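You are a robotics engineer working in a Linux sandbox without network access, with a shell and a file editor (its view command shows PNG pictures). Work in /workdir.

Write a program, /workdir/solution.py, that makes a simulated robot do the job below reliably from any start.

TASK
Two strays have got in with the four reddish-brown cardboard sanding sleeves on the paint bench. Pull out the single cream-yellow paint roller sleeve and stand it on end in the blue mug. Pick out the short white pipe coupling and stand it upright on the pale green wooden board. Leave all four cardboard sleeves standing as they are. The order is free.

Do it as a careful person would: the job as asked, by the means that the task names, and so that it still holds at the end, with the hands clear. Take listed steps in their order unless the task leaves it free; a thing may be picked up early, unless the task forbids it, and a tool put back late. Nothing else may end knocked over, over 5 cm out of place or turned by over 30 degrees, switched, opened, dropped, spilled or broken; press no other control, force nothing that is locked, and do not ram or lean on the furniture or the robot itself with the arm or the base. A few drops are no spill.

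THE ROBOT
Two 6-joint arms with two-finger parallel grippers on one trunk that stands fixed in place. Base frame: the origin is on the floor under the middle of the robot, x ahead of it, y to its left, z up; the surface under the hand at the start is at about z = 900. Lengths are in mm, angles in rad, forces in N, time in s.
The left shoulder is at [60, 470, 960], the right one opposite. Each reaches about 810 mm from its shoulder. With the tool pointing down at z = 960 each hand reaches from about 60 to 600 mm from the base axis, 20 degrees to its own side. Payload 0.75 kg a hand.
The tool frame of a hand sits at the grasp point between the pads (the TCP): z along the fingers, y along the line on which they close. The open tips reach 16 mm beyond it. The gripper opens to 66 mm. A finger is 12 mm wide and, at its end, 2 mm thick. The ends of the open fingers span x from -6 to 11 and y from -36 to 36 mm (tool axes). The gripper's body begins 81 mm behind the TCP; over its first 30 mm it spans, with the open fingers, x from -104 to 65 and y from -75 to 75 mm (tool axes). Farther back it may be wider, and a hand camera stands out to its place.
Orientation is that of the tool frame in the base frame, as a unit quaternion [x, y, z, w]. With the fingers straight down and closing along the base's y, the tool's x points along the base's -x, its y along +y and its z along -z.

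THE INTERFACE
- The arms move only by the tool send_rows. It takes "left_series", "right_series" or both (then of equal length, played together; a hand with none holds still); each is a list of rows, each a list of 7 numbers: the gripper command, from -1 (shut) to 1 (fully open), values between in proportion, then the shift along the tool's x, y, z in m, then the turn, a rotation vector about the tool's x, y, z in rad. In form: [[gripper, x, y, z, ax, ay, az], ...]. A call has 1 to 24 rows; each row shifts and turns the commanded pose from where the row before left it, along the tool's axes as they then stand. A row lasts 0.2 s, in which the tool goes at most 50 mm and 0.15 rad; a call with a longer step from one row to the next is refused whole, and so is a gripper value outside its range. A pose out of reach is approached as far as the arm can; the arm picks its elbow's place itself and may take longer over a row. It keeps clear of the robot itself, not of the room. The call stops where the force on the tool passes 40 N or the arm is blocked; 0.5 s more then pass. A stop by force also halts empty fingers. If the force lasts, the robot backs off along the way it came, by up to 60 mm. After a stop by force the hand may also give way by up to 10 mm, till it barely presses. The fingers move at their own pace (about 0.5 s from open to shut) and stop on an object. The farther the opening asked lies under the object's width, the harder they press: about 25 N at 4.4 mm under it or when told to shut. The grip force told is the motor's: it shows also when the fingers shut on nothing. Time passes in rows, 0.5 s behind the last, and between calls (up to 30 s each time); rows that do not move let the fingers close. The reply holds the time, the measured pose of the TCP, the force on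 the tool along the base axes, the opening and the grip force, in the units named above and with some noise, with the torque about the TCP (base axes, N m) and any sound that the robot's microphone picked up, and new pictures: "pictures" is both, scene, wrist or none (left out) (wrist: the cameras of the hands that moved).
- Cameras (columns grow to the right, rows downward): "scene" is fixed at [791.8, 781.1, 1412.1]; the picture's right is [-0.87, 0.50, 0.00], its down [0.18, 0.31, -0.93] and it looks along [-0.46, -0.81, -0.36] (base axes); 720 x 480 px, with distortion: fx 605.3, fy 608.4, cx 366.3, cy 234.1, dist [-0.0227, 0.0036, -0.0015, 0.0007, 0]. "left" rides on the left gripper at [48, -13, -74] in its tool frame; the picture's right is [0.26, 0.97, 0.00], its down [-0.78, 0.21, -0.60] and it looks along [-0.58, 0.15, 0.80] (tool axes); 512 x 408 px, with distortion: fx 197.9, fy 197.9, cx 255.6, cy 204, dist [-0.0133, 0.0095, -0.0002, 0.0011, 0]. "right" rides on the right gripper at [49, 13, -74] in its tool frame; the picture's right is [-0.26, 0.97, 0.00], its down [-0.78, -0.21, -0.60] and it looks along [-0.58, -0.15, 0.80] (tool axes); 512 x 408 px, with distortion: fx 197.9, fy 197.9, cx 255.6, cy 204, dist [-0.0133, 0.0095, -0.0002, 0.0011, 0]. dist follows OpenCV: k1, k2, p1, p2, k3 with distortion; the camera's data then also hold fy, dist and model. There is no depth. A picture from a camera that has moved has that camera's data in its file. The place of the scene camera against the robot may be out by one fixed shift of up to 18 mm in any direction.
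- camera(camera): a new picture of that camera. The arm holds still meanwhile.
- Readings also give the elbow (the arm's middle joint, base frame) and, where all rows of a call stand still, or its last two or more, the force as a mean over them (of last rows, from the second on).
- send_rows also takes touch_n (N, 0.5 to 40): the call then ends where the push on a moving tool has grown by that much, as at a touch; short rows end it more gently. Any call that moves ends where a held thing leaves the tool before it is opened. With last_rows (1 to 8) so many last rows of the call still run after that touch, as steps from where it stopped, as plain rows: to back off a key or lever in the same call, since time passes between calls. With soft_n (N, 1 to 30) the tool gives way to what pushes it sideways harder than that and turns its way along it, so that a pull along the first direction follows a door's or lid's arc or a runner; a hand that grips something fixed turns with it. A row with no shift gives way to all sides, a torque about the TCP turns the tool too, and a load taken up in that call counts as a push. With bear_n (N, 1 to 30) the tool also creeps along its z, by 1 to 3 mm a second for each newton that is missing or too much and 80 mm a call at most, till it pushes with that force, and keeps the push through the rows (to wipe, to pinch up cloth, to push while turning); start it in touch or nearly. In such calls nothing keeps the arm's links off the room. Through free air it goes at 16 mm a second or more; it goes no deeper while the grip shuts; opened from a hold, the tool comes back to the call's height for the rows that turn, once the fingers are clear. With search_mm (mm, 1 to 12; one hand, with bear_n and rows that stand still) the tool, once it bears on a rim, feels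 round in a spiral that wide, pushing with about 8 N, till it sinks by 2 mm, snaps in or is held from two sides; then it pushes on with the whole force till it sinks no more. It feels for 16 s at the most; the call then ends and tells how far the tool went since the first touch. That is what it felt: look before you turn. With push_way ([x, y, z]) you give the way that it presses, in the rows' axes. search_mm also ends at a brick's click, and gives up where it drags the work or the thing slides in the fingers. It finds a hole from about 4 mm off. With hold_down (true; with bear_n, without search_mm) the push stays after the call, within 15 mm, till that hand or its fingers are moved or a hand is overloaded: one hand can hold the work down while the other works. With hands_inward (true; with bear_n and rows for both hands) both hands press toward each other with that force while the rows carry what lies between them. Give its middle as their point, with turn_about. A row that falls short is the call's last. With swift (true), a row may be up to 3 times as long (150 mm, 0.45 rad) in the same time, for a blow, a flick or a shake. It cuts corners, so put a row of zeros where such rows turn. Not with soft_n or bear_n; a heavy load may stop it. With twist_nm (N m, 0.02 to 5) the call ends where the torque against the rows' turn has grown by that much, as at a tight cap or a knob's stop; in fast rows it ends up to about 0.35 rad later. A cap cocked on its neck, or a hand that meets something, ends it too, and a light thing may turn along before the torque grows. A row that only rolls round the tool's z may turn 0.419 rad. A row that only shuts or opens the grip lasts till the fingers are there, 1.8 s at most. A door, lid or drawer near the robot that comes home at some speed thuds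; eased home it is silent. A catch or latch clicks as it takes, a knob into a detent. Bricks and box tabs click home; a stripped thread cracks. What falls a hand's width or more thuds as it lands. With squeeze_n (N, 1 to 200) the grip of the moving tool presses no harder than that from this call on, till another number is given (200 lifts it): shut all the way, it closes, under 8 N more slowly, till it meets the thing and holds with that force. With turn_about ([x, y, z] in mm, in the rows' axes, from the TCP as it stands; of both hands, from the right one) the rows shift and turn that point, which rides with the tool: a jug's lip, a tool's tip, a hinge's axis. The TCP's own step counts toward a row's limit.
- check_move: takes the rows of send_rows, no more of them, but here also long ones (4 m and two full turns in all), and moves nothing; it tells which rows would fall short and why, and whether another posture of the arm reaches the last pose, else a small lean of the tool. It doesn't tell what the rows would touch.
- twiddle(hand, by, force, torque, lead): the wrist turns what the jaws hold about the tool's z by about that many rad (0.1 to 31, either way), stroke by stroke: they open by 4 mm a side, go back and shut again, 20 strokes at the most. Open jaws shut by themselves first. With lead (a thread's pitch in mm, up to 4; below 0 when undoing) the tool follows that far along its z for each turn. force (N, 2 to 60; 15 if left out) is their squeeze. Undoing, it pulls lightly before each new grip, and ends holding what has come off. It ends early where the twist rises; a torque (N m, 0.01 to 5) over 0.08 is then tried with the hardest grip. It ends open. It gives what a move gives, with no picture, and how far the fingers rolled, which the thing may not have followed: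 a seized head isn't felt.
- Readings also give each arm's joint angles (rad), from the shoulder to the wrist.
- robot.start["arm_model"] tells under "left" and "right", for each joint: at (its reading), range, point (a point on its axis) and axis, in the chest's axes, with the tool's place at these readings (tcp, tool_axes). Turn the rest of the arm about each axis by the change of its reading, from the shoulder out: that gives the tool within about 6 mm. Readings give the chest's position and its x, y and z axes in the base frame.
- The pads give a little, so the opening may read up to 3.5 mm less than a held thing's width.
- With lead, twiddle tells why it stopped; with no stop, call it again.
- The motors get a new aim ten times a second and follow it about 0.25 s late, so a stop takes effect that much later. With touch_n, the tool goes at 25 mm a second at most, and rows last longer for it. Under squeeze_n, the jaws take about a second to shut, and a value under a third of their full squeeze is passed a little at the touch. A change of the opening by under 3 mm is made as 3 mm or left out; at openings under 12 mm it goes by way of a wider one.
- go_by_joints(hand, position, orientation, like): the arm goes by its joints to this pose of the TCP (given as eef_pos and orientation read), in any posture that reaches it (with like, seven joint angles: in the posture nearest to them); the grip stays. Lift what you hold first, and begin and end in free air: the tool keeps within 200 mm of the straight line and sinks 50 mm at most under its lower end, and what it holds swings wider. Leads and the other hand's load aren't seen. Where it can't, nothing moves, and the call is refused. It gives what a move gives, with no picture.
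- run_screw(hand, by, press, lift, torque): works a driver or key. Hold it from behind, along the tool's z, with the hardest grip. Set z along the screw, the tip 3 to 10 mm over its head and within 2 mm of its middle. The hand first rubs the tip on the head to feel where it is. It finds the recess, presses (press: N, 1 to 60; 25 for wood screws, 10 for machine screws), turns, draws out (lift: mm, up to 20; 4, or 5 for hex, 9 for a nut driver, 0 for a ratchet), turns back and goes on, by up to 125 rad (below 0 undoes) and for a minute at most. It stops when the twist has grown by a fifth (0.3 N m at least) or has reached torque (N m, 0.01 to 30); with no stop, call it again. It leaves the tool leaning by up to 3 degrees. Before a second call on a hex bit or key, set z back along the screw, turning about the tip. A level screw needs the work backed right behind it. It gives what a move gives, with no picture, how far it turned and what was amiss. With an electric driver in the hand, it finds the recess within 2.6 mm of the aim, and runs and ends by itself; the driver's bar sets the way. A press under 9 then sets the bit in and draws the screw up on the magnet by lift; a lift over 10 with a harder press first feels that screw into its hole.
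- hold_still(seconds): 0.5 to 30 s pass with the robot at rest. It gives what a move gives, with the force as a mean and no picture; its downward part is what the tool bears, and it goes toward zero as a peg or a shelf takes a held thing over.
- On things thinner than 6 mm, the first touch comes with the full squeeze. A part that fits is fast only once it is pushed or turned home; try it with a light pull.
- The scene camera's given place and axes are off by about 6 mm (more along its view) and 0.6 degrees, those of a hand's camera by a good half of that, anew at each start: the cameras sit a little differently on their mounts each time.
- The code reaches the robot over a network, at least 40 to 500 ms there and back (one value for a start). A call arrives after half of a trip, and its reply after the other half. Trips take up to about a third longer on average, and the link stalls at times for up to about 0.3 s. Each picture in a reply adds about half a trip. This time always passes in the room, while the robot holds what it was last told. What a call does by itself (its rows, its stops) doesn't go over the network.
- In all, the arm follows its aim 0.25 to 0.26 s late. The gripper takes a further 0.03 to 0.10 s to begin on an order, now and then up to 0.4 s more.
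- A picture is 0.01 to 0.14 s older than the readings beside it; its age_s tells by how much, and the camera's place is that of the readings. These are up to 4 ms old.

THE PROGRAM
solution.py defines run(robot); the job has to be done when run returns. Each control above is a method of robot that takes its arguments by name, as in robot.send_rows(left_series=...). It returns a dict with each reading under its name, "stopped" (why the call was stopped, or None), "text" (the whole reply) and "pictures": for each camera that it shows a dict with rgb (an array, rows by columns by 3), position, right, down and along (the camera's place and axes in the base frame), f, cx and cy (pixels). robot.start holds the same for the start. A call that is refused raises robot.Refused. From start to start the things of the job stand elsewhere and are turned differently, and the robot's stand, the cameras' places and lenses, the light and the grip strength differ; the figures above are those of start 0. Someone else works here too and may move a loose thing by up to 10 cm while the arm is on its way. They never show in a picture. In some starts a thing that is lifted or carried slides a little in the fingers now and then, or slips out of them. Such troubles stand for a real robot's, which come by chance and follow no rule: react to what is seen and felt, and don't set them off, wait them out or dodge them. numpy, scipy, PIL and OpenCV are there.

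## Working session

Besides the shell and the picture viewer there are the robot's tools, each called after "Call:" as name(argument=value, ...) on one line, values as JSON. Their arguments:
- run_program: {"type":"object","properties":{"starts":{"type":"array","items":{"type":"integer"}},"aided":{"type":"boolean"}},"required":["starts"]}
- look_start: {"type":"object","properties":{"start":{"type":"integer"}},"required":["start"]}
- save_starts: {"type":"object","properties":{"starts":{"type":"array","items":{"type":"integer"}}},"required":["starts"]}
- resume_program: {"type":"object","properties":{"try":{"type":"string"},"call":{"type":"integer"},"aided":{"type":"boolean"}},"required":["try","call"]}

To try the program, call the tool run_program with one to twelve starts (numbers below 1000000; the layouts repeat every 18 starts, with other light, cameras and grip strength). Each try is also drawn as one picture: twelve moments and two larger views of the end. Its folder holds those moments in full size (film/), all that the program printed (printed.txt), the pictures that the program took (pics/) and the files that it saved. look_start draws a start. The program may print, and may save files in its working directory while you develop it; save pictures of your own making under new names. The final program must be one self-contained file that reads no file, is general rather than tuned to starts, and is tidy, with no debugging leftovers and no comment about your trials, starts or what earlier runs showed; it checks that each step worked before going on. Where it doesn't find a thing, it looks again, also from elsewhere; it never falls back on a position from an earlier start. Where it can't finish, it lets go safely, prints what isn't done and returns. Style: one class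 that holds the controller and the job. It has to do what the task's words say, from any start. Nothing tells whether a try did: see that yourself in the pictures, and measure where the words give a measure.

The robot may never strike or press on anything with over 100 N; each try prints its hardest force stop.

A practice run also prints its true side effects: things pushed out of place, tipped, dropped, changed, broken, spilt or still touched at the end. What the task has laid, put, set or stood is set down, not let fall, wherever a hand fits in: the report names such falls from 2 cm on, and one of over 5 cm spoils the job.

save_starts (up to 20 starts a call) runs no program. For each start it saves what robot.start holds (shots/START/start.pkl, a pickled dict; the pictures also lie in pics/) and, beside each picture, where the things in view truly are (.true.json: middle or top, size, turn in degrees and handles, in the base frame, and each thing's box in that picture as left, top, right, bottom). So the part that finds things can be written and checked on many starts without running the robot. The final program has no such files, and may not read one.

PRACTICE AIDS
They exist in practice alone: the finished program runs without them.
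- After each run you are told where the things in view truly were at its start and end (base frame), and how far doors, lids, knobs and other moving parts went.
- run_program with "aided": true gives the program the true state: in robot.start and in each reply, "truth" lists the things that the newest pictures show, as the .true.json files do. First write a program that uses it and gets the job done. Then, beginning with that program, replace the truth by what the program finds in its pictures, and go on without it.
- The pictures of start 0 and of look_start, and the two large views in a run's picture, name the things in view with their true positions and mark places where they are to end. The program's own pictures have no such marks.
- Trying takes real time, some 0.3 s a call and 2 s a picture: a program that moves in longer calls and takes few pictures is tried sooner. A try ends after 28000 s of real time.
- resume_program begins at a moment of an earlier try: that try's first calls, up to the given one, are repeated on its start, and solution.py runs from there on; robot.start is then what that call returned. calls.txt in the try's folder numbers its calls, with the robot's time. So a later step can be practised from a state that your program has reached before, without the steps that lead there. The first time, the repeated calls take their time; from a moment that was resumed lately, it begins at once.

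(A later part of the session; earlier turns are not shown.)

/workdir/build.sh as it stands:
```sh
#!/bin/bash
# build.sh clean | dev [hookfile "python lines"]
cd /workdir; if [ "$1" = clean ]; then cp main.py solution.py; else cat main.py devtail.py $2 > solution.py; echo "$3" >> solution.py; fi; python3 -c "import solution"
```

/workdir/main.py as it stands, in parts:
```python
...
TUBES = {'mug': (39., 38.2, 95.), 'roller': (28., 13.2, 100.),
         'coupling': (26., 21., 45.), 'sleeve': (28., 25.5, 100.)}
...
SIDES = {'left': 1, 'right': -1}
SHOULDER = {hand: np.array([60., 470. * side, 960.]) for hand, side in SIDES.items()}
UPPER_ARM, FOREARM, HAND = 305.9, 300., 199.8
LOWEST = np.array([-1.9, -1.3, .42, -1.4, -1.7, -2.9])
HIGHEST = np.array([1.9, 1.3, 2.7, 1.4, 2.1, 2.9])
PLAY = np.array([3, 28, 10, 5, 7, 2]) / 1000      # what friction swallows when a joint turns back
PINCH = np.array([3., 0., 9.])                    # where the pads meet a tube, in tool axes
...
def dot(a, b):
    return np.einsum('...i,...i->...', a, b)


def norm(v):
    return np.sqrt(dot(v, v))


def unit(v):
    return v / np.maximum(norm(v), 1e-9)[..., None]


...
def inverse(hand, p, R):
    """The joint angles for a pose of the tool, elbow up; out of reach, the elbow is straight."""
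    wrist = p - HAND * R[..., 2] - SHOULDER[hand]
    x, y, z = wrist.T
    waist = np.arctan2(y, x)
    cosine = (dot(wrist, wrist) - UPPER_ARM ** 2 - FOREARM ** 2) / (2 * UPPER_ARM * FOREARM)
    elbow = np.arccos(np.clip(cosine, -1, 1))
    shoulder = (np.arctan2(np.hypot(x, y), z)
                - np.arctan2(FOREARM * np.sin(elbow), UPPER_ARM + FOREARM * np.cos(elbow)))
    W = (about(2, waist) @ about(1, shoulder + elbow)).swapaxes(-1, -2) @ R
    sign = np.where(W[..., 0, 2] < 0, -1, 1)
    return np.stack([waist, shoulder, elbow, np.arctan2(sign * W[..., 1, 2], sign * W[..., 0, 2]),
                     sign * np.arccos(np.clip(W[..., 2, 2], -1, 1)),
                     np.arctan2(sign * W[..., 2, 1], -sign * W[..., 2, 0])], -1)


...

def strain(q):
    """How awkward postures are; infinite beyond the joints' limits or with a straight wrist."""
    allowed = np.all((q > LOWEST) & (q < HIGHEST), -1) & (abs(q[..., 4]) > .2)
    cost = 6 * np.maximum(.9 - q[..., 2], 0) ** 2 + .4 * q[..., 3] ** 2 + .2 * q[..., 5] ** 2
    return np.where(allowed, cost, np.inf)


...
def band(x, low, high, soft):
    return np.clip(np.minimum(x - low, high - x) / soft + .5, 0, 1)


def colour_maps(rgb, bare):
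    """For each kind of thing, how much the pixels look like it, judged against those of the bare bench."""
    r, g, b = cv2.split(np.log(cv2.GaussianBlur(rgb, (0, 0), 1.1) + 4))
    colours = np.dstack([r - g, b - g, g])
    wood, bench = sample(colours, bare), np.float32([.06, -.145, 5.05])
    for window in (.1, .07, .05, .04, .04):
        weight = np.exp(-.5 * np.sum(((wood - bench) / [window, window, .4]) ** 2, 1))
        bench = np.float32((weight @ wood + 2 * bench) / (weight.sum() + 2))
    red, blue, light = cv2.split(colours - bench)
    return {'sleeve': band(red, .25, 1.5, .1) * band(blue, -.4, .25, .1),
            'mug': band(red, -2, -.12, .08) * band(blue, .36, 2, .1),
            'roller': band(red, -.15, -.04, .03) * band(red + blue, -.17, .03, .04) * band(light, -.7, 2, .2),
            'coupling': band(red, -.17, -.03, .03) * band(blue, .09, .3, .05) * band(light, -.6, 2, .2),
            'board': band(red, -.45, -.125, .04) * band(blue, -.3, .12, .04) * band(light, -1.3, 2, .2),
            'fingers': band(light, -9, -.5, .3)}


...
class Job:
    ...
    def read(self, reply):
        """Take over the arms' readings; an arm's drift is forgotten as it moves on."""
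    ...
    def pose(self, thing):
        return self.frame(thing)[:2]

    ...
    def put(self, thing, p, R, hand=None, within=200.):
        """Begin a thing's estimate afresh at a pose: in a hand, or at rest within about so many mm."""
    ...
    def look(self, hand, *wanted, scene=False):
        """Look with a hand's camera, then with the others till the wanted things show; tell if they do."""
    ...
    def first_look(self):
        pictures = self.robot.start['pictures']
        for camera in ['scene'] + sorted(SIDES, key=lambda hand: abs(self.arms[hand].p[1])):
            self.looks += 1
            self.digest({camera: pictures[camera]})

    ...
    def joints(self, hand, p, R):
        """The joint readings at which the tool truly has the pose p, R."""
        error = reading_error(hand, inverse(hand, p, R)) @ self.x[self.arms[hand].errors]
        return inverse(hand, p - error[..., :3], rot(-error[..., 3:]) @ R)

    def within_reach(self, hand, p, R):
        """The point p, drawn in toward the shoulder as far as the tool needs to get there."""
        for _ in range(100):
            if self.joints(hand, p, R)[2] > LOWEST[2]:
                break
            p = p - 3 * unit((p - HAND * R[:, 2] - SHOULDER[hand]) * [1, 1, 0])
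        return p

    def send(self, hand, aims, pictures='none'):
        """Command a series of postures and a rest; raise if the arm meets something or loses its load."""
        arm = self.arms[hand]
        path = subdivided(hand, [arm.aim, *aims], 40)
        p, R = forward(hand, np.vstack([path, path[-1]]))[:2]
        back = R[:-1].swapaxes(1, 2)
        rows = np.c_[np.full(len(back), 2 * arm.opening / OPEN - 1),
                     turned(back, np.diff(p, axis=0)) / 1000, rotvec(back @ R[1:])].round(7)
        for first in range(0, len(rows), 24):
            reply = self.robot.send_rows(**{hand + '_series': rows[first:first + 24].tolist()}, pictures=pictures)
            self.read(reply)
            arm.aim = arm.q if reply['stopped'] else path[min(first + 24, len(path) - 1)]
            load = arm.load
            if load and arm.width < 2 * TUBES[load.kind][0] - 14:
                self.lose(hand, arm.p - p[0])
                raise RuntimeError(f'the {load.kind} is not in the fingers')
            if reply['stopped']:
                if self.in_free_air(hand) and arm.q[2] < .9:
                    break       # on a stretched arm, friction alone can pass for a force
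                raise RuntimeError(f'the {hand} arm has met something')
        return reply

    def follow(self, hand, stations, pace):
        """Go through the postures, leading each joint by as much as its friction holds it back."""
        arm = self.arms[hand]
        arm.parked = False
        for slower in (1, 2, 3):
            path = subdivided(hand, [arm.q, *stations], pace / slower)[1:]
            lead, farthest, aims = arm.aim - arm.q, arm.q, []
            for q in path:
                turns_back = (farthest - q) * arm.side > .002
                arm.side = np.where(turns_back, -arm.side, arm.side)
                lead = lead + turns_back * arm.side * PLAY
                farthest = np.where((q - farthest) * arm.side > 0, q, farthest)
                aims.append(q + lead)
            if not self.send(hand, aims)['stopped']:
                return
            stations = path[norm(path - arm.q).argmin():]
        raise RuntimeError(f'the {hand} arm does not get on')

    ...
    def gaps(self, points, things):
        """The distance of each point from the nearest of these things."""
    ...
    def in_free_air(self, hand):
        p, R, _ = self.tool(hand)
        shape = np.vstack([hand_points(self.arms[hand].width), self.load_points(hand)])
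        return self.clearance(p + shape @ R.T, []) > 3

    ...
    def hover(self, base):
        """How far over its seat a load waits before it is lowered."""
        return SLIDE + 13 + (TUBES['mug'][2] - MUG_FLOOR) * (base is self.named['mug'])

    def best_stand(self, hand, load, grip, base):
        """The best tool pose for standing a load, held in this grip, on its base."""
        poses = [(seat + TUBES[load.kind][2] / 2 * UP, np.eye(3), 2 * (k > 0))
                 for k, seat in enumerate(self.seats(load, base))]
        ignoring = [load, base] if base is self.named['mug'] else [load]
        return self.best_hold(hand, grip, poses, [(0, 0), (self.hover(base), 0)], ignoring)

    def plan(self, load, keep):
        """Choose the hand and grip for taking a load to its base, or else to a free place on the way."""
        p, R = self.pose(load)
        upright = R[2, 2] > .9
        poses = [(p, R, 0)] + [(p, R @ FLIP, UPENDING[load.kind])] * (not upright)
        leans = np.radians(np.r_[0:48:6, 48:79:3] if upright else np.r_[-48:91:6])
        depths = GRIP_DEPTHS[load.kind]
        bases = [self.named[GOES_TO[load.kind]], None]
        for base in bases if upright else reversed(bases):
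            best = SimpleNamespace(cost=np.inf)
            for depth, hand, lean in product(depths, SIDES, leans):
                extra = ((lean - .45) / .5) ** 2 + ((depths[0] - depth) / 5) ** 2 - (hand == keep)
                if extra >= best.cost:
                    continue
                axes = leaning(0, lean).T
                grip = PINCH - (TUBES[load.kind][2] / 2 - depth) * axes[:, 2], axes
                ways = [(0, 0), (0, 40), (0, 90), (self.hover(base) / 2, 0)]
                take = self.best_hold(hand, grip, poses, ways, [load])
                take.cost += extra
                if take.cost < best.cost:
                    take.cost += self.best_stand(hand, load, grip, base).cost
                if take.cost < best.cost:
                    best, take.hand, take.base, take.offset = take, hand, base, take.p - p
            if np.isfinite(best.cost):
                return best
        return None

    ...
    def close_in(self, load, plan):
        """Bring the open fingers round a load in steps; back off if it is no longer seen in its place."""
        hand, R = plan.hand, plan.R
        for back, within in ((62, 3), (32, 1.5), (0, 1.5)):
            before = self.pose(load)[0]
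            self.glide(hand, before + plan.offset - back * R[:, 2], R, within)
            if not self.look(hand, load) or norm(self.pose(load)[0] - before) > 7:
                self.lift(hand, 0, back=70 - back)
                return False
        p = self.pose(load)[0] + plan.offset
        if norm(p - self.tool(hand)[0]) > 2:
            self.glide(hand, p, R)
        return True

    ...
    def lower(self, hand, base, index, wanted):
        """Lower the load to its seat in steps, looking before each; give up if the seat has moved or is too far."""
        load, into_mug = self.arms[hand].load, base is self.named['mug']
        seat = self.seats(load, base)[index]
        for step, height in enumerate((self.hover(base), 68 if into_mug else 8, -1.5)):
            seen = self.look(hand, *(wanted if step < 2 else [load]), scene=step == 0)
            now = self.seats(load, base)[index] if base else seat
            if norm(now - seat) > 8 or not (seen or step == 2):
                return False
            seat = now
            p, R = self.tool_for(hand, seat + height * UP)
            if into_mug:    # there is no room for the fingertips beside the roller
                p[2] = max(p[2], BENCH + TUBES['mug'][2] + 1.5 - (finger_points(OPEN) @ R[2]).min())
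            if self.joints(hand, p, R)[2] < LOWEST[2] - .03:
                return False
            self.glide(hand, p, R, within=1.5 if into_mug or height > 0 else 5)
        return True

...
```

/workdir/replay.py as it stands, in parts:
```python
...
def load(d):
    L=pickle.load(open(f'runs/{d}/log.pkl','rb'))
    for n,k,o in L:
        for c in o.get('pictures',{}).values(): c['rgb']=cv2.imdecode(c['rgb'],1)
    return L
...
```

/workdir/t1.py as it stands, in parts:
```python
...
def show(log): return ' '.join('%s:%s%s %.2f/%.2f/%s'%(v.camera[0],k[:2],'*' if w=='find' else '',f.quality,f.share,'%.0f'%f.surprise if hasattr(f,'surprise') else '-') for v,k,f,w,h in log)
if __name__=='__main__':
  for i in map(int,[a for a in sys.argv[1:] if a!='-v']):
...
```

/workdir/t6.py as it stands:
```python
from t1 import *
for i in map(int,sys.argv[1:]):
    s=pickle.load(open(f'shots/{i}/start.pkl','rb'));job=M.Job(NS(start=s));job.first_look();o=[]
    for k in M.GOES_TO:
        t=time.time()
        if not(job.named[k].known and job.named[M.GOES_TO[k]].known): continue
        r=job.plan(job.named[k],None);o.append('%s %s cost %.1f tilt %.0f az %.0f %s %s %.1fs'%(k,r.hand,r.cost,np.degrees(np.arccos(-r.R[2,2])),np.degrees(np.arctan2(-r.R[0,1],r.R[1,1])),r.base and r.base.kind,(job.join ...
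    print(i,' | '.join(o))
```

```bash
cd /workdir && python3 - <<'E'
s=open('main.py').read()
a="""'coupling': band(red, -.17, -.03, .03) * band(blue, .09, .3, .05) * band(light, -.6, 2, .2),"""
b="""'coupling': band(red, -.17, -.02, .03) * band(blue, .055, .3, .05) * band(light, -.9, 2, .3),"""
assert a in s
open('main.py','w').write(s.replace(a,b))
E
cat > stl.py <<'E'
import pickle,numpy as np,collections
R=pickle.load(open('st.pkl','rb'))
np.set_printoptions(suppress=True,precision=2)
for r in R:
    if not r['ok'] and np.median(r['ins'],0)[2]>-.9: print(r['d'],r['i'],r['cam'],r['kind'],'held' if r['held'] else '','%.0f'%r['dist'],np.median(r['ins'],0),np.percentile(r['ins'],20,0)[1:],np.median(r['out'],0))
E
./build.sh dev; export OMP_NUM_THREADS=1 OPENBLAS_NUM_THREADS=1; python3 st.py 009 010 012 013 | cut -c1-40; python3 stl.py; python3 t1.py $(seq 0 57) | grep -E -- "--|[0-9]{2},|,-?[0-9]{2}" | cut -c1-150
```

```text
roller scene 103 fail 2 [-0.11, -0.09, -
roller near 239 fail 1 [-0.09, -0.09, -0
roller far 103 fail 0 [-0.09, -0.08, -0.
coupling scene 354 fail 9 [-0.13, -0.12,
coupling near 279 fail 6 [-0.13, -0.12, 
coupling far 266 fail 1 [-0.12, -0.12, -
009_start13 60 right coupling held 98 [-0.05  0.08 -0.3 ] [ 0.07 -0.63] [-0.    0.02 -0.17]
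010_start23 75 left coupling held 99 [-0.12  0.13  0.06] [ 0.01 -0.05] [-0.13  0.04 -0.03]
010_start29 21 right roller held 122 [-0.08  0.03  0.1 ] [0.02 0.01] [-0.05  0.04 -0.6 ]
012_start33 59 left coupling held 97 [-0.09  0.13 -0.24] [-0.03 -0.77] [-0.09  0.12 -0.13]
012_start43 8 right coupling  325 [-0.06 -0.02 -0.08] [-0.06 -0.31] [-0.06 -0.02 -0.05]
013_start61 34 scene roller held 1349 [-0.06  0.02  0.14] [ 0.01 -0.04] [-0.03  0.06 -0.55]
013_start67 85 right coupling  93 [-0.05  0.06 -0.53] [ 0.04 -0.63] [ 0.06 -0.11 -0.98]
013_start67 120 right coupling  92 [-0.05  0.07 -0.52] [ 0.04 -0.63] [ 0.07 -0.11 -1.03]
013_start67 157 right coupling held 89 [-0.1   0.1  -0.43] [ 0.06 -0.54] [-0.09  0.1  -0.52]
1 0.9s mu?9,9 | ro?9,10 | bo?7,7 | co?8,9 | sl?4,12 | sl?5,13 | sl?6,11 | sl?7,13
2 1.3s mu?-16,5 | ro?-16,-1 | bo?-12,-5 | co?-16,-2 | sl?-18,-3 | sl?-22,-7 | sl?-18,-1 | sl?-17,-2
3 1.0s mu?-21,23 | ro?-20,22 | bo?-17,15 | co?-19,15 | sl?-19,15 | sl?-20,16 | sl?-21,16 | sl?-21,17
7 1.0s mu?-7,24 | ro?-7,18 | bo?-6,12 | co?-7,13 | sl?-9,17 | sl?-7,15 | sl?-8,18 | sl?-7,16
9 1.0s mu?8,-10 | ro?6,-10 | bo 7,-13 | co?6,-12 | sl?6,-12 | sl?6,-11 | sl?6,-12 | sl?7,-10
10 1.3s mu -- | ro?-9,5 | bo?-10,1 | co?-7,1 | sl?-12,7 | sl?-11,8 | sl?-10,4 | sl?-10,9
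11 1.5s mu?0,-5 | ro?2,-4 | bo?12,-20 | co?4,-9 | sl?3,-8 | sl?3,-7 | sl?4,-15 | sl?7,-7
12 1.0s mu?-5,-9 | ro?-5,-7 | bo?-4,-12 | co?-4,-7 | sl?-5,-10 | sl?-7,-11 | sl?-5,-9 | sl?-6,-9
16 1.0s mu?-3,-4 | ro?-4,-7 | bo?-5,-10 | co?-5,-7 | sl?-5,-7 | sl?-7,-6 | sl?-6,-6 | sl?-7,-8
18 1.3s mu?1,-9 | ro?1,-6 | bo 1,-10 | co?1,-8 | sl?-0,-6 | sl?1,-7 | sl?0,-7 | sl?-0,-6
19 1.0s mu?6,-11 | ro?7,-9 | bo?4,-14 | co?6,-10 | sl?4,-8 | sl?5,-6 | sl?2,-8 | sl?3,-7
21 0.9s mu?2,12 | ro?1,13 | bo?-0,12 | co?-0,13 | sl?-3,16 | sl?-1,16 | sl?-1,14 | sl?-0,15
26 1.0s mu?-11,-2 | ro?-9,-1 | bo?-6,-4 | co?-8,-3 | sl?-11,-5 | sl?-12,-7 | sl?-10,-4 | sl?-11,-4
27 0.9s mu?9,-9 | ro?7,-9 | bo 7,-12 | co?8,-10 | sl?7,-8 | sl?6,-8 | sl?8,-10 | sl?9,-10
30 1.1s mu?-16,-10 | ro?-11,-7 | bo?-1,-14 | co?-6,-7 | sl?-17,-15 | sl?-14,-13 | sl?-16,-17 | sl?-16,-13
32 1.0s mu?-8,-3 | ro?-9,-1 | bo?-11,-2 | co?-9,2 | sl?-9,1 | sl?-11,2 | sl?-9,5 | sl?-6,8
33 1.6s mu?6,-6 | ro?4,-5 | bo?2,-6 | co?4,-4 | sl?-2,0 | sl?12,-2 | sl?7,-3 | sl?-2,-1
34 2.0s mu -1,-1 | ro?-3,-3 | bo?-4,-11 | co?-4,-6 | sl?-3,-5 | sl?-5,-5 | sl?-6,-6 | sl?-4,-4
36 1.4s mu?3,-8 | ro?1,-6 | bo 1,-11 | co?2,-7 | sl?-0,-6 | sl?-1,-4 | sl?1,-3 | sl?1,-5
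41 0.9s mu -- | ro?-1,11 | bo?-1,6 | co?-1,9 | sl?-4,9 | sl?-3,11 | sl?-2,10 | sl?-2,13
46 1.0s mu?-6,5 | ro?-8,2 | bo?-8,-2 | co?-6,2 | sl?-10,2 | sl?-11,2 | sl?-9,4 | sl?-9,2
48 1.0s mu?-5,-3 | ro?-2,-5 | bo?-4,-10 | co?-3,-5 | sl?-5,-4 | sl?-6,-5 | sl?-6,-4 | sl?-5,-4
51 1.2s mu?10,-10 | ro?7,-8 | bo?6,-10 | co?6,-9 | sl?5,-5 | sl?8,-9 | sl?7,-9 | sl?4,-6
52 1.3s mu?-5,-3 | ro?-6,-4 | bo?-8,-10 | co?-7,-5 | sl?-10,-3 | sl?-8,-3 | sl?-8,-3 | sl?-9,-6
55 1.0s mu?5,-10 | ro?6,-8 | bo?5,-11 | co?5,-10 | sl?4,-9 | sl?5,-8 | sl?2,-8 | sl?3,-7
```

```bash
cd /workdir && python3 replay.py 009_start13:coupling:60:60:right 010_start23:coupling:75:75:left 012_start33:coupling:59:59:left 013_start67:coupling:85:85:right
```

```text
(no output)
```

View /workdir/pics/a.png

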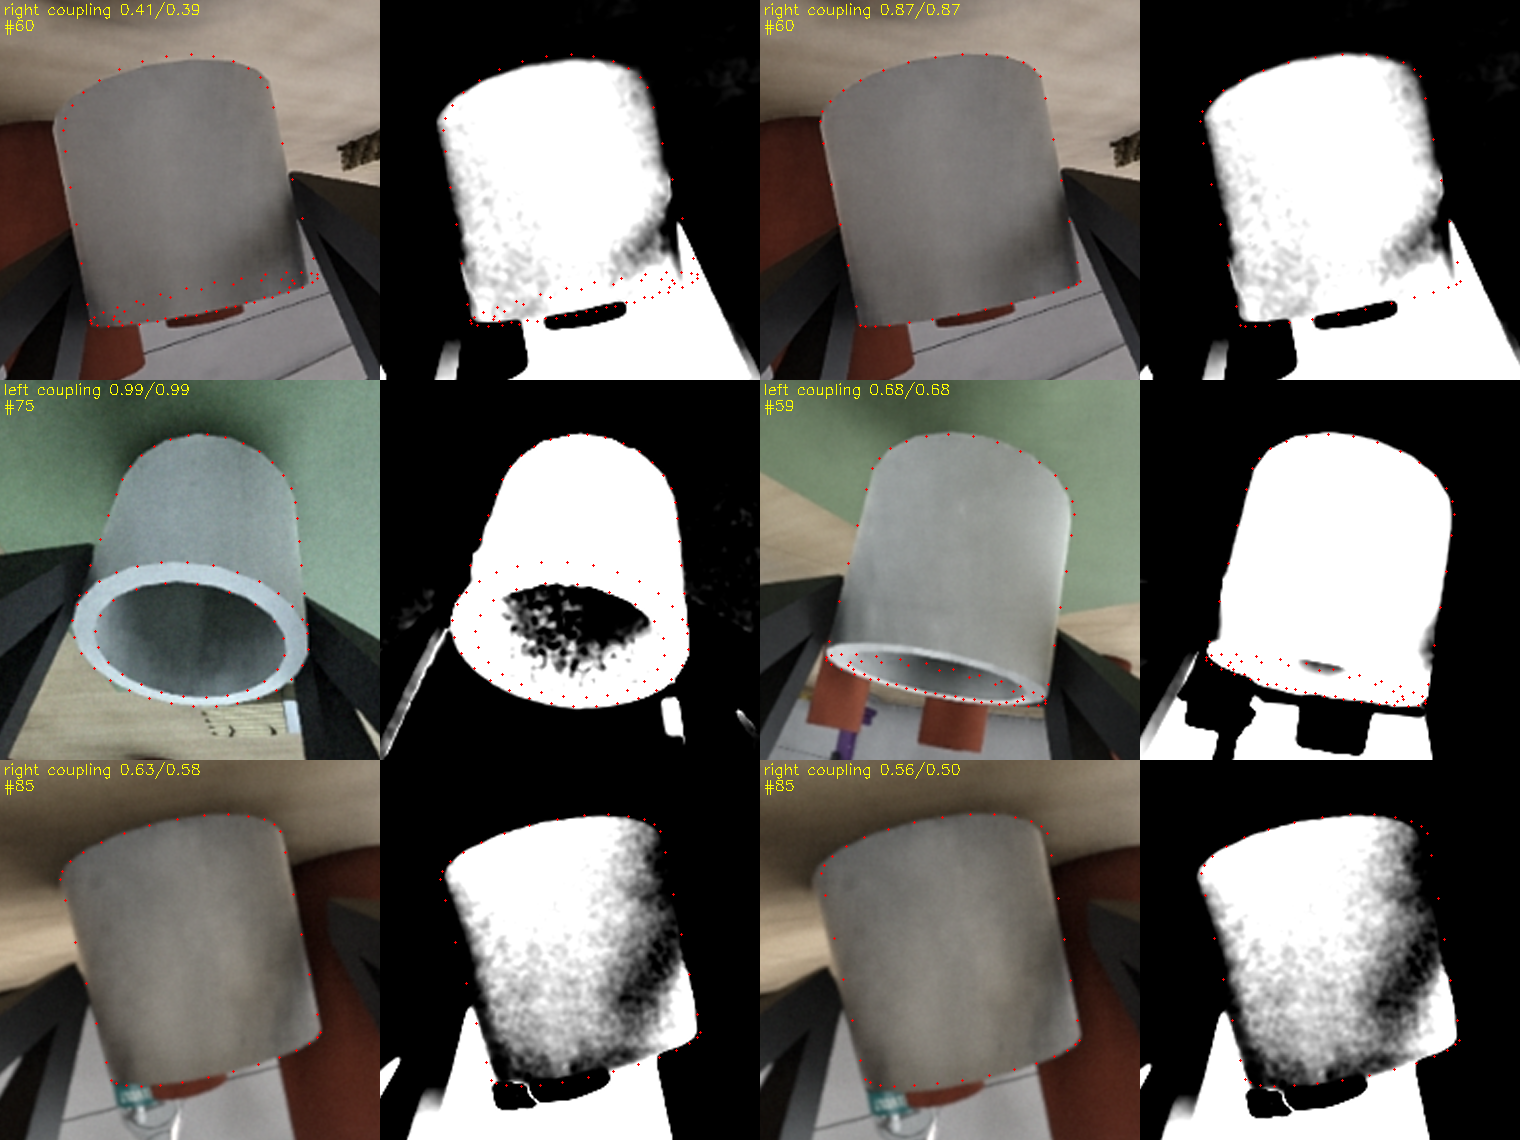

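```bash
cd /workdir && python3 - <<'E'
s=open('main.py').read()
def rep(a,b):
    global s
    assert s.count(a)==1,a
    s=s.replace(a,b)
rep('''LOWEST = np.array([-1.9, -1.3, .42, -1.4, -1.7, -2.9])
HIGHEST = np.array([1.9, 1.3, 2.7, 1.4, 2.1, 2.9])
''','''LOWEST = np.array([-1.9, -1.3, .42, -2., .3, -2.6])       # the elbow and the wrist always stay bent
HIGHEST = np.array([1.9, 1.3, 2.45, 2., 2.05, 2.6])
LEEWAY = np.array([.5, .1, .03, .4, .1, .3])              # by how much a move may pass the planned limits
''')
rep('''    sign = np.where(W[..., 0, 2] < 0, -1, 1)
    return np.stack([waist, shoulder, elbow, np.arctan2(sign * W[..., 1, 2], sign * W[..., 0, 2]),
                     sign * np.arccos(np.clip(W[..., 2, 2], -1, 1)),
                     np.arctan2(sign * W[..., 2, 1], -sign * W[..., 2, 0])], -1)
''','''    return np.stack([waist, shoulder, elbow, np.arctan2(W[..., 1, 2], W[..., 0, 2]),
                     np.arccos(np.clip(W[..., 2, 2], -1, 1)), np.arctan2(W[..., 2, 1], -W[..., 2, 0])], -1)
''')
rep('''def strain(q):
    """How awkward postures are; infinite beyond the joints' limits or with a straight wrist."""
    allowed = np.all((q > LOWEST) & (q < HIGHEST), -1) & (abs(q[..., 4]) > .2)
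    cost = 6 * np.maximum(.9 - q[..., 2], 0) ** 2 + .4 * q[..., 3] ** 2 + .2 * q[..., 5] ** 2
    return np.where(allowed, cost, np.inf)
''','''def allowed(q, leeway=0):
    return np.all((q > LOWEST - leeway) & (q < HIGHEST + leeway), -1)


def strain(q):
    """How awkward postures are; infinite beyond the joints' limits."""
    straight = np.maximum([.9, .55] - q[..., [2, 4]], 0)
    return np.where(allowed(q), 6 * dot(straight, straight) + .4 * q[..., 3] ** 2 + .2 * q[..., 5] ** 2, np.inf)
''')
rep('''        """The point p, drawn in toward the shoulder as far as the tool needs to get there."""
        for _ in range(100):
            if self.joints(hand, p, R)[2] > LOWEST[2]:
                break
            p = p - 3 * unit((p - HAND * R[:, 2] - SHOULDER[hand]) * [1, 1, 0])
''','''        """The point p, shifted toward the shoulder or away from it as far as the tool needs to get there."""
        for _ in range(100):
            elbow = self.joints(hand, p, R)[2]
            if LOWEST[2] < elbow < HIGHEST[2]:
                break
            p = p + 3 * np.sign(elbow - 1.5) * unit((p - HAND * R[:, 2] - SHOULDER[hand]) * [1, 1, 0])
''')
rep('''            arm.aim = arm.q if reply['stopped'] else path[min(first + 24, len(path) - 1)]
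''','''            fell_short = 'out of reach' in reply['text']
            arm.aim = arm.q if reply['stopped'] or fell_short else path[min(first + 24, len(path) - 1)]
''')
rep('''            if reply['stopped']:
                if self.in_free_air(hand) and arm.q[2] < .9:
''','''            if fell_short:
                raise RuntimeError(f'the {hand} arm cannot get there')
            if reply['stopped']:
                if self.in_free_air(hand) and arm.q[2] < .9:
''')
rep('''        arm.parked = False
        for slower in (1, 2, 3):
''','''        if np.any(abs(np.array(stations)[:, 3:] - [0, 1.2, 0]) > [2.9, 1.1, 3.]):
            raise RuntimeError(f'the {hand} wrist would have to flip over')
        arm.parked = False
        for slower in (1, 2, 3):
''')
rep('''            if self.joints(hand, p, R)[2] < LOWEST[2] - .03:
''','''            if not allowed(self.joints(hand, p, R), LEEWAY):
''')
rep('''[(0, 0), (self.hover(base), 0)], ignoring)''','''[(0, 0), (self.hover(base), 0), (45, 80)], ignoring)''')
rep('''ways = [(0, 0), (0, 40), (0, 90), (self.hover(base) / 2, 0)]''','''ways = [(0, 0), (0, 45), (0, 105), (self.hover(base) / 2, 0)]''')
rep('''            if not self.look(hand, load) or norm(self.pose(load)[0] - before) > 7:
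''','''            seen = self.look(hand, load)
            if (back and not seen) or norm(self.pose(load)[0] - before) > 7:
''')
open('main.py','w').write(s)
E
./build.sh dev; python3 t6.py $(seq 0 17) 2>&1 | cut -c1-200; cat t7.py
```

```text
0 roller right cost 0.0 tilt 24 az 37 mug [40. 24. 78. -2. 53.  4.] 0.1s | coupling left cost 1.4 tilt 36 az -60 board [-56.  53.  46.   2.  46.   5.] 0.2s
1 roller right cost 0.1 tilt 30 az 30 mug [30. 39. 56.  0. 55. -0.] 0.1s | coupling left cost 3.0 tilt 48 az -45 board [-47.  61.  38.   2.  34.  -3.] 0.4s
2 roller right cost 0.1 tilt 30 az 52 mug [50. 38. 58.  1. 54. -3.] 0.2s | coupling left cost 1.5 tilt 36 az -37 board [-37.  53.  48.  -2.  43.   1.] 0.2s
3 roller right cost 0.8 tilt 48 az 30 mug [35. 34. 72. -8. 26. 10.] 0.1s | coupling left cost 5.2 tilt 60 az -52 board [-33.  70.  26. -35.  30.  41.] 0.3s
4 roller right cost 0.0 tilt 24 az 45 mug [42. 28. 73. -0. 55. -7.] 0.1s | coupling left cost 1.1 tilt 18 az -45 board [-45.  36.  71.  -1.  55.   0.] 0.2s
5 roller right cost 0.0 tilt 24 az 60 mug [ 45.  34.  63.   6.  59. -20.] 0.2s | coupling left cost 1.1 tilt 18 az -52 board [-52.  40.  65.  -3.  57.   2.] 0.3s
6 roller right cost 0.0 tilt 24 az 45 mug [42. 28. 72.  0. 58. -4.] 0.1s | coupling left cost 1.1 tilt 18 az -37 board [-47.  36.  70.  -2.  57.  -7.] 0.2s
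7 roller right cost 0.6 tilt 42 az 30 mug [28. 46. 50.  2. 42. -4.] 0.1s | coupling left cost 6.2 tilt 57 az -23 board [-39.  69.  27.  27.  31. -33.] 0.4s
8 roller right cost 0.1 tilt 36 az 52 mug [53. 33. 68. -3. 45.  0.] 0.2s | coupling left cost 1.1 tilt 24 az -38 board [-41.  47.  53.   3.  55.  -3.] 0.2s
9 roller right cost 3.7 tilt 36 az 45 mug [ 38.  39.  60.   5.  45. -12.] 0.2s | coupling left cost 1.1 tilt 24 az -38 board [-42.  46.  55.   3.  55.  -1.] 0.2s
10 coupling left cost 1.1 tilt 18 az -45 board [-40.  41.  62.  -0.  60.   8.] 0.2s
11 roller right cost 0.0 tilt 24 az 45 mug [46. 35. 61. -3. 62.  3.] 0.2s | coupling left cost 1.1 tilt 18 az -45 board [-45.  41.  62.   0.  59.  -0.] 0.2s
12 roller right cost 1.0 tilt 30 az 112 mug [ 46.  44.  48.  28.  76. -70.] 0.2s | coupling left cost 1.1 tilt 18 az -45 board [-46.  14. 102.   1.  47.  -2.] 0.3s
13 roller right cost 0.0 tilt 30 az 30 mug [34. 37. 61. -4. 53.  3.] 0.1s | coupling right cost 4.5 tilt 60 az 8 board [ 48.  67.  32. -58.  43.  69.] 0.4s
14 roller right cost 0.0 tilt 30 az 37 mug [37. 35. 62.  0. 53. -2.] 0.1s | coupling left cost 1.4 tilt 36 az -45 board [-44.  51.  51.   2.  42.   2.] 0.2s
15 roller right cost 0.0 tilt 24 az 37 mug [39. 29. 70.  0. 56.  2.] 0.1s | coupling left cost 1.6 tilt 36 az -52 board [-49.  57.  40.  -3.  48.   5.] 0.2s
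16 roller right cost 0.0 tilt 30 az 52 mug [52. 38. 59.  0. 54. -1.] 0.1s | coupling left cost 1.1 tilt 18 az -38 board [-35.  47.  52.  -3.  63.   4.] 0.2s
17 roller right cost 0.1 tilt 24 az 8 mug [ 26.  31.  68. -10.  59.  21.] 0.1s | coupling right cost 1.4 tilt 36 az 30 board [ 41.  40.  70. -12.  36.  17.] 0.2s
"""feasibility of lying picks"""
from t1 import *
for i in map(int,sys.argv[2:]):
    s=pickle.load(open(f'shots/{i}/start.pkl','rb'));job=M.Job(NS(start=s));job.first_look();k=sys.argv[1]
    t=job.named[k];a=job.pose(t)[0];b=job.pose(job.named[M.GOES_TO[k]])[0];r=M.TUBES[k][0]
    for f in (0,.3):
        o=[];p=a+f*(b-a)
        for h in range(0,360,45):
            job.put(t,np.r_[p[:2],job.floor(p[None,:2])[0]+r],M.about(2,np.radians(h))@M.about(1,np.pi/2),within=1)
            t0=time.time();pl=job.plan(t,None);o.append('--' if pl is None else '%s%d:%.0f%s'%(pl.hand[0],pl.index,pl.cost,'' if pl.base is None else 'B'))
        print(i,p[:2].round(),*o,'%.1fs'%(time.time()-t0))
```

```bash
cd /workdir && python3 - <<'E'
s=open('main.py').read()
def rep(a,b):
    global s
    assert s.count(a)==1,a
    s=s.replace(a,b)
rep('''        if np.any(abs(np.array(stations)[:, 3:] - [0, 1.2, 0]) > [2.9, 1.1, 3.]):
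''','''        forearm, pitch, roll = np.transpose(stations)[3:]
        if max(abs(forearm).max(), abs(roll).max()) > 2.95 or pitch.min() < .1:
''')
open('main.py','w').write(s)
E
./build.sh dev; cat > t8.py <<'E'
"""feasibility map for a moved thing: t8.py kind start..."""
from t1 import *
import multiprocessing as mp
def one(a):
    k,i=a
    s=pickle.load(open(f'shots/{i}/start.pkl','rb'));job=M.Job(NS(start=s));job.first_look()
    t=job.named[k];a=job.pose(t)[0].copy();out=[f'{i} {k} at {a.round()}']
    load=job.named[{'mug':'roller','board':'coupling'}.get(k,k)]
    for dx in range(100,-101,-25):
        o=[]
        for dy in range(100,-101,-25):
            p=a+[dx,dy,0]
            if np.hypot(dx,dy)>105: o.append('     ');continue
            if job.gaps((p*[1,1,0]+[0,0,905])[None],[x for x in job.things if x.known and x is not t])[0]<M.TUBES[k][0]+8: o.append('  #  ');continue
            job.put(t,p,np.eye(3),within=1);pl=job.plan(load,None)
            o.append(' --- ' if pl is None else '%s%2.0f%s '%(pl.hand[0],np.degrees(np.arccos(-pl.R[2,2])),' ' if pl.base else '*'))
        out.append(''.join(o))
    return out
if __name__=='__main__':
    with mp.Pool(2) as P: R=P.map(one,[(sys.argv[1],int(i)) for i in sys.argv[2:]])
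    for k in range(0,len(R),4):
        for rows in zip(*R[k:k+4]): print(' | '.join(r.ljust(45) for r in rows))
E
export OMP_NUM_THREADS=1 OPENBLAS_NUM_THREADS=1; python3 t8.py coupling 39 43 49 37; python3 t8.py roller 39 43 9 12
```

```text
39 coupling at [643.  26. 922.]               | 43 coupling at [664.  55. 923.]               | 49 coupling at [625. -20. 923.]               | 37 coupling at [557. -32. 923.]              
                ---   #    #                  |                  #    #   ---                 |                  #    #    #                  |                l63  r63   ---                
          l66   ---   #    #    #             |             #    #    #   ---   #             |             #    #    #    #    #             |           l51  l54  r60  r63   ---           
     l54  l57  l60    #    #    #    #        |      l51    #    #   ---  ---   #    #        |      l51  l57    #    #    #   ---  ---       |      l42  l48  l51  l54  r60  r69    #       
l42  l48  l54  l54  l57  l66   ---  ---   #   | l42  l48  l48  l51  l63  l66    #    #    #   | l42  l48  l51  l57  r60  r63   ---  ---  ---  | l36  l36  l42  l42  l51  l54  l60    #    #  
l42  l42  l42  l48  l54  l57  l63   ---  ---  |   #    #  l42  l48  l51  l57  l63    #    #   |   #  l42  l48  l48  r60  r60  r69   ---  ---  |   #  l36  l36  l42  l42  l51  l54    #    #  
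l36  l36  l42  l42  l48  l54  l54  l66   ---  |   #    #    #  l42  l48  l51  l54  l60  r60*  |   #  l42  l42  l48  l51  l54  r60   ---  ---  |   #  l30  l36  l36  l42  l42  l54  l54    #  
     l36  l36  l42  l42  l48  l54  l60        |        #    #  l36  l42  l42  l48  l54        |      l36  l42  l42  l48  l51  l57  l63        |      l30  l30  l36  l36  l42  l48  l54       
          l36  l36  l36  l42  l48             |             #  l36  l36  l42  l42             |           l36  l36  l42  l48  l54             |           l30  l30  l36  l36  l42            
               l30  l36  l36                  |                l30  l36  l36                  |                l36  l36  l42                  |                l30  l30  l36                 
39 roller at [ 554. -107.  950.]              | 43 roller at [ 627. -143.  950.]              | 9 roller at [531. -81. 950.]                  | 12 roller at [376.  -5. 950.]                
                 #    #    #                  |                  #    #    #                  |                  #    #    #                  |                r36    #    #                 
          r54  r51  r51  r48    #             |             #    #    #    #    #             |             #    #    #    #    #             |           r42  r36    #    #    #            
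     r51  r51  r48  r48  r48    #    #        |        #    #    #    #    #  r42  r42        |      r48  r48  r42    #    #    #    #        |      r42  r36  r36    #    #    #    #       
r51  r48  r48  r48  r48  r48    #    #    #   |   #  r57  r51  r48  r48  r42  r42  r42  r36   | r51  r48  r42  r42    #    #    #    #    #   | r42  r42  r36  r36    #    #    #    #    #  
r48  r48  r48  r48  r48  r48  r48  r48    #   | r54  r51  r48  r42  r42  r42  r36  r36  r36   | r48  r42  r42  r36    #    #    #    #    #   | r42  r36  r36  r30  r30    #    #    #    #  
r48  r48  r48  r48  r48  r48  r48  r42  r42   | r48  r48  r42  r42  r42  r36  r36  r30    #   |   #  r42  r36  r36    #    #    #    #    #   | r42  r36  r30  r30  r30  r30    #    #    #  
     r48  r48  r48  r48  r48  r42  r42        |      r42  r42  r36  r36  r30  r30  r30        |      r36  r36  r36  r36    #    #    #        |      r36  r30  r30  r30  r30  r30  r30       
          r48  r48  r42  r42  r42             |           r36  r36  r30  r30  r24             |           r36  r36  r36  r36    #             |           r30  r30  r30  r30  r30            
               r42  r42  r42                  |                r30  r30  r24                  |                r36  r36  r36                  |                r30  r30  r30                 
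```

```bash
cd /workdir && cat > mv.py <<'E'
import pickle,glob,numpy as np,sys
from main import *
N={'small roller sleeve':'roller','mug':'mug','drain coupling':'coupling','old painted drawer front':'board'}
for f in [f for p in sys.argv[1:] for f in sorted(glob.glob(f'runs/{p}*/log.pkl'))]:
    L=pickle.load(open(f,'rb'));last={};held=set()
    for i,(n,k,o) in enumerate(L):
        for t in o.get('truth',[]):
            if t['name'] in N and 'centre' in t:
                kk=N[t['name']];c=np.array(t['centre'])
                if kk not in last: last[kk]=c
                if abs(c[2]-last[kk][2])>3: held.add(kk)
                if kk not in held and norm(c-last[kk])>15:
                    d=lambda c:min(norm((c-SHOULDER[h])[:2]) for h in SIDES)
                    print(f[5:-8],i,kk,last[kk][:2],(c-last[kk])[:2],'%.0f'%norm(c-last[kk]),'reach %.0f -> %.0f'%(d(last[kk]),d(c)));last[kk]=c
E
python3 mv.py 008 009 010 012 013
```

```text
008_start1 13 roller [ 584. -164.] [ 68. -59.] 90 reach 607 -> 641
008_start2 6 roller [417. -17.] [-14.  27.] 30 reach 577 -> 574
008_start2 7 roller [403.  10.] [-19.  36.] 41 reach 574 -> 534
009_start14 39 coupling [529.  22.] [-59. -33.] 68 reach 649 -> 615
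009_start15 38 coupling [502. -49.] [51. -5.] 51 reach 610 -> 645
010_start19 42 coupling [562. -40.] [44. 52.] 68 reach 661 -> 713
010_start23 6 roller [442. -74.] [-51. -20.] 55 reach 550 -> 501
010_start24 43 coupling [420.  77.] [ 14. -93.] 94 reach 533 -> 588
010_start26 6 roller [409. -13.] [-48.  36.] 60 reach 575 -> 539
010_start26 7 roller [361.  23.] [-20.  15.] 25 reach 539 -> 515
012_start21 7 roller [ 551. -110.] [-28.  84.] 89 reach 609 -> 641
012_start31 7 roller [ 550. -159.] [-44. -38.] 58 reach 580 -> 523
012_start32 8 roller [ 516. -122.] [-52.  47.] 70 reach 574 -> 565
012_start43 7 roller [ 631. -145.] [-45.  89.] 100 reach 657 -> 669
013_start43 46 coupling [667.  49.] [-76.   7.] 76 reach 739 -> 673
013_start49 8 roller [ 550. -159.] [-26. -54.] 60 reach 580 -> 530
013_start49 9 roller [ 524. -213.] [-12. -23.] 26 reach 530 -> 509
013_start61 11 roller [ 631. -145.] [-14. -72.] 73 reach 657 -> 612
013_start67 39 coupling [627. -21.] [ 40. -44.] 59 reach 723 -> 730
013_start67 40 coupling [667. -65.] [ 12. -11.] 16 reach 730 -> 734
013_start79 42 coupling [667.  49.] [-75.  34.] 82 reach 739 -> 658
```

```bash
cd /workdir; ./build.sh dev
```

```text
(no output)
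```

Call:
run_program(starts=[39,57,67,75,85,55], aided=true)

```text
start 39: the program ran to its end; ended at 125 s after 76 calls; force stops 0; side effects: none; picture: runs/014_start39/film.png
truly, at the start (base frame, mm): small roller sleeve middle [551.0, -110.0, 950.0], turned -33.0 degrees; mug middle [633.0, -266.0, 947.0], turned -120.0 degrees; drain coupling middle [640.0, 22.0, 922.0], turned 58.0 degrees; old painted drawer front middle [493.0, 237.0, 909.0], turned 33.0 degrees; sanding sleeve middle [706.0, -107.0, 950.0], turned 12.0 degrees; sanding sleeve middle [731.0, -23.0, 950.0], turned 91.0 degrees; sanding sleeve middle [816.0, -60.0, 950.0], turned 180.0 degrees; sanding sleeve middle [780.0, 169.0, 950.0], turned -19.0 degrees; sanding pad middle [448.0, -470.0, 914.0], turned -80.0 degrees
truly, at the end (base frame, mm): small roller sleeve middle [642.0, -248.0, 957.0], turned -48.0 degrees; mug middle [633.0, -266.0, 947.0], turned -120.0 degrees; drain coupling middle [494.0, 236.0, 940.0], turned 147.0 degrees; old painted drawer front middle [493.0, 237.0, 909.0], turned 33.0 degrees; sanding sleeve middle [706.0, -107.0, 950.0], turned 12.0 degrees; sanding sleeve middle [731.0, -23.0, 950.0], turned 91.0 degrees; sanding sleeve middle [816.0, -60.0, 950.0], turned 180.0 degrees; sanding sleeve middle [780.0, 169.0, 950.0], turned -19.0 degrees; sanding pad middle [448.0, -470.0, 914.0], turned -80.0 degrees; primed drawer front middle [544.0, 550.0, 909.0], turned -88.0 degrees
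truly, parts that move: finishing drawer slides from 0 (shut) to 340 (open) mm: 0 at the start, 0 to 0 on the way, 0 at the end; heat gun trigger slides from 0 (shut) to 8 (open) mm: -0 at the start, -0 to -0 on the way, -0 at the end; water spray bottle trigger turns from 0 (shut) to 20 (open) degrees: -0 at the start, -0 to -0 on the way, -0 at the end; masking drawer slides from 0 (shut) to 340 (open) mm: 0 at the start, 0 to 0 on the way, 0 at the end

start 57: the program ran to its end; ended at 141 s after 80 calls; force stops 0; side effects: none; picture: runs/014_start57/film.png
truly, at the start (base frame, mm): small roller sleeve middle [551.0, -110.0, 950.0], turned -32.0 degrees; mug middle [633.0, -266.0, 947.0], turned -120.0 degrees; drain coupling middle [640.0, 22.0, 922.0], turned 58.0 degrees; old painted drawer front middle [493.0, 237.0, 909.0], turned 34.0 degrees; sanding sleeve middle [706.0, -107.0, 950.0], turned 12.0 degrees; sanding sleeve middle [731.0, -23.0, 950.0], turned 91.0 degrees; sanding sleeve middle [816.0, -60.0, 950.0], turned 180.0 degrees; sanding sleeve middle [780.0, 169.0, 950.0], turned -19.0 degrees; sanding pad middle [448.0, -470.0, 914.0], turned -80.0 degrees
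truly, at the end (base frame, mm): small roller sleeve middle [642.0, -249.0, 957.0], turned -40.0 degrees; mug middle [633.0, -266.0, 947.0], turned -120.0 degrees; drain coupling middle [494.0, 237.0, 940.0], turned 147.0 degrees; old painted drawer front middle [493.0, 237.0, 909.0], turned 33.0 degrees; sanding sleeve middle [706.0, -107.0, 950.0], turned 12.0 degrees; sanding sleeve middle [731.0, -23.0, 950.0], turned 91.0 degrees; sanding sleeve middle [816.0, -60.0, 950.0], turned 180.0 degrees; sanding sleeve middle [780.0, 169.0, 950.0], turned -19.0 degrees; sanding pad middle [448.0, -470.0, 914.0], turned -80.0 degrees; primed drawer front middle [544.0, 550.0, 909.0], turned -88.0 degrees
truly, parts that move: finishing drawer slides from 0 (shut) to 340 (open) mm: 0 at the start, 0 to 0 on the way, 0 at the end; heat gun trigger slides from 0 (shut) to 8 (open) mm: -0 at the start, -0 to -0 on the way, -0 at the end; water spray bottle trigger turns from 0 (shut) to 20 (open) degrees: -0 at the start, -0 to -0 on the way, -0 at the end; masking drawer slides from 0 (shut) to 340 (open) mm: 0 at the start, 0 to 0 on the way, 0 at the end

start 67: the program ran to its end; ended at 106 s after 72 calls; force stops 0; side effects: none; picture: runs/014_start67/film.png
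truly, at the start (base frame, mm): small roller sleeve middle [550.0, -159.0, 950.0], turned -180.0 degrees; mug middle [531.0, -309.0, 947.0], turned 47.0 degrees; drain coupling middle [627.0, -21.0, 922.0], turned -33.0 degrees; old painted drawer front middle [476.0, 144.0, 909.0], turned -164.0 degrees; sanding sleeve middle [681.0, -188.0, 950.0], turned 159.0 degrees; sanding sleeve middle [720.0, -22.0, 950.0], turned -133.0 degrees; sanding sleeve middle [849.0, -85.0, 950.0], turned 28.0 degrees; sanding sleeve middle [777.0, 91.0, 950.0], turned -131.0 degrees; primed drawer front middle [528.0, 500.0, 909.0], turned -88.0 degrees; grout sponge middle [428.0, 780.0, 916.0]; sanding pad middle [448.0, -520.0, 914.0], turned -80.0 degrees
truly, at the end (base frame, mm): small roller sleeve middle [518.0, -324.0, 957.0], turned 165.0 degrees; mug middle [531.0, -309.0, 947.0], turned 48.0 degrees; drain coupling middle [477.0, 146.0, 940.0], turned -33.0 degrees; old painted drawer front middle [476.0, 144.0, 909.0], turned -164.0 degrees; sanding sleeve middle [681.0, -188.0, 950.0], turned 159.0 degrees; sanding sleeve middle [720.0, -22.0, 950.0], turned -133.0 degrees; sanding sleeve middle [849.0, -85.0, 950.0], turned 28.0 degrees; sanding sleeve middle [777.0, 91.0, 950.0], turned -131.0 degrees; sanding pad middle [448.0, -520.0, 914.0], turned -80.0 degrees; primed drawer front middle [528.0, 500.0, 909.0], turned -88.0 degrees
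truly, parts that move: finishing drawer slides from 0 (shut) to 340 (open) mm: 0 at the start, 0 to 0 on the way, 0 at the end; water spray bottle trigger turns from 0 (shut) to 20 (open) degrees: -0 at the start, -0 to -0 on the way, -0 at the end; masking drawer slides from 0 (shut) to 340 (open) mm: 0 at the start, 0 to 0 on the way, 0 at the end

start 75: the program ran to its end; ended at 120 s after 73 calls; force stops 0; side effects: none; picture: runs/014_start75/film.png
truly, at the start (base frame, mm): small roller sleeve middle [551.0, -110.0, 950.0], turned -33.0 degrees; mug middle [633.0, -266.0, 947.0], turned -120.0 degrees; drain coupling middle [640.0, 22.0, 922.0], turned 58.0 degrees; old painted drawer front middle [493.0, 237.0, 909.0], turned 33.0 degrees; sanding sleeve middle [706.0, -107.0, 950.0], turned 12.0 degrees; sanding sleeve middle [731.0, -23.0, 950.0], turned 91.0 degrees; sanding sleeve middle [816.0, -60.0, 950.0], turned 180.0 degrees; sanding sleeve middle [780.0, 169.0, 950.0], turned -19.0 degrees; primed drawer front middle [544.0, 550.0, 909.0], turned -88.0 degrees
truly, at the end (base frame, mm): small roller sleeve middle [639.0, -249.0, 957.0], turned -46.0 degrees; mug middle [633.0, -266.0, 947.0], turned -120.0 degrees; drain coupling middle [494.0, 236.0, 940.0], turned 148.0 degrees; old painted drawer front middle [493.0, 237.0, 909.0], turned 33.0 degrees; sanding sleeve middle [706.0, -107.0, 950.0], turned 12.0 degrees; sanding sleeve middle [731.0, -23.0, 950.0], turned 91.0 degrees; sanding sleeve middle [816.0, -60.0, 950.0], turned 180.0 degrees; sanding sleeve middle [780.0, 169.0, 950.0], turned -19.0 degrees; sanding pad middle [448.0, -470.0, 914.0], turned -80.0 degrees; primed drawer front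 middle [544.0, 550.0, 909.0], turned -88.0 degrees
truly, parts that move: finishing drawer slides from 0 (shut) to 340 (open) mm: 0 at the start, 0 to 0 on the way, 0 at the end; heat gun trigger slides from 0 (shut) to 8 (open) mm: -0 at the start, -0 to -0 on the way, -0 at the end; water spray bottle trigger turns from 0 (shut) to 20 (open) degrees: -0 at the start, -0 to -0 on the way, -0 at the end; masking drawer slides from 0 (shut) to 340 (open) mm: 0 at the start, 0 to 0 on the way, 0 at the end

start 85: the program ran to its end; ended at 126 s after 78 calls; force stops 1, the hardest at 40 N; side effects: none; picture: runs/014_start85/film.png
truly, at the start (base frame, mm): small roller sleeve middle [550.0, -159.0, 950.0], turned -180.0 degrees; mug middle [531.0, -309.0, 947.0], turned 47.0 degrees; drain coupling middle [627.0, -21.0, 922.0], turned -33.0 degrees; old painted drawer front middle [476.0, 144.0, 909.0], turned -164.0 degrees; sanding sleeve middle [681.0, -188.0, 950.0], turned 159.0 degrees; sanding sleeve middle [720.0, -22.0, 950.0], turned -133.0 degrees; sanding sleeve middle [849.0, -85.0, 950.0], turned 28.0 degrees; sanding sleeve middle [777.0, 91.0, 950.0], turned -131.0 degrees; primed drawer front middle [528.0, 500.0, 909.0], turned -88.0 degrees; grout sponge middle [428.0, 780.0, 916.0]
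truly, at the end (base frame, mm): small roller sleeve middle [519.0, -321.0, 957.0], turned 165.0 degrees; mug middle [531.0, -309.0, 947.0], turned 47.0 degrees; drain coupling middle [476.0, 144.0, 940.0], turned -38.0 degrees; old painted drawer front middle [476.0, 144.0, 909.0], turned -164.0 degrees; sanding sleeve middle [681.0, -188.0, 950.0], turned 159.0 degrees; sanding sleeve middle [720.0, -22.0, 950.0], turned -133.0 degrees; sanding sleeve middle [849.0, -85.0, 950.0], turned 28.0 degrees; sanding sleeve middle [777.0, 91.0, 950.0], turned -131.0 degrees; sanding pad middle [448.0, -520.0, 914.0], turned -80.0 degrees; primed drawer front middle [528.0, 500.0, 909.0], turned -88.0 degrees
truly, parts that move: finishing drawer slides from 0 (shut) to 340 (open) mm: 0 at the start, 0 to 0 on the way, 0 at the end; water spray bottle trigger turns from 0 (shut) to 20 (open) degrees: -0 at the start, -0 to -0 on the way, -0 at the end; masking drawer slides from 0 (shut) to 340 (open) mm: 0 at the start, 0 to 0 on the way, 0 at the end

start 55: the program ran to its end; ended at 115 s after 74 calls; force stops 0; side effects: none; picture: runs/014_start55/film.png
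truly, at the start (base frame, mm): small roller sleeve middle [584.0, -164.0, 950.0], turned -110.0 degrees; mug middle [532.0, -287.0, 947.0], turned 31.0 degrees; drain coupling middle [562.0, -40.0, 922.0], turned 78.0 degrees; old painted drawer front middle [476.0, 204.0, 909.0], turned -97.0 degrees; sanding sleeve middle [797.0, -210.0, 950.0], turned 20.0 degrees; sanding sleeve middle [735.0, 19.0, 950.0], turned -165.0 degrees; sanding sleeve middle [846.0, -44.0, 950.0], turned -168.0 degrees; sanding sleeve middle [849.0, 144.0, 950.0], turned 31.0 degrees; primed drawer front middle [575.0, 550.0, 909.0], turned -88.0 degrees; sanding pad middle [498.0, -470.0, 914.0], turned -80.0 degrees
truly, at the end (base frame, mm): small roller sleeve middle [519.0, -295.0, 957.0], turned -109.0 degrees; mug middle [532.0, -287.0, 947.0], turned 31.0 degrees; drain coupling middle [476.0, 202.0, 940.0], turned 63.0 degrees; old painted drawer front middle [476.0, 204.0, 909.0], turned -97.0 degrees; sanding sleeve middle [797.0, -210.0, 950.0], turned 20.0 degrees; sanding sleeve middle [735.0, 19.0, 950.0], turned -165.0 degrees; sanding sleeve middle [846.0, -44.0, 950.0], turned -168.0 degrees; sanding sleeve middle [849.0, 144.0, 950.0], turned 31.0 degrees; sanding pad middle [498.0, -470.0, 914.0], turned -80.0 degrees; primed drawer front middle [575.0, 550.0, 909.0], turned -88.0 degrees
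truly, parts that move: finishing drawer slides from 0 (shut) to 340 (open) mm: 0 at the start, 0 to 0 on the way, 0 at the end
```

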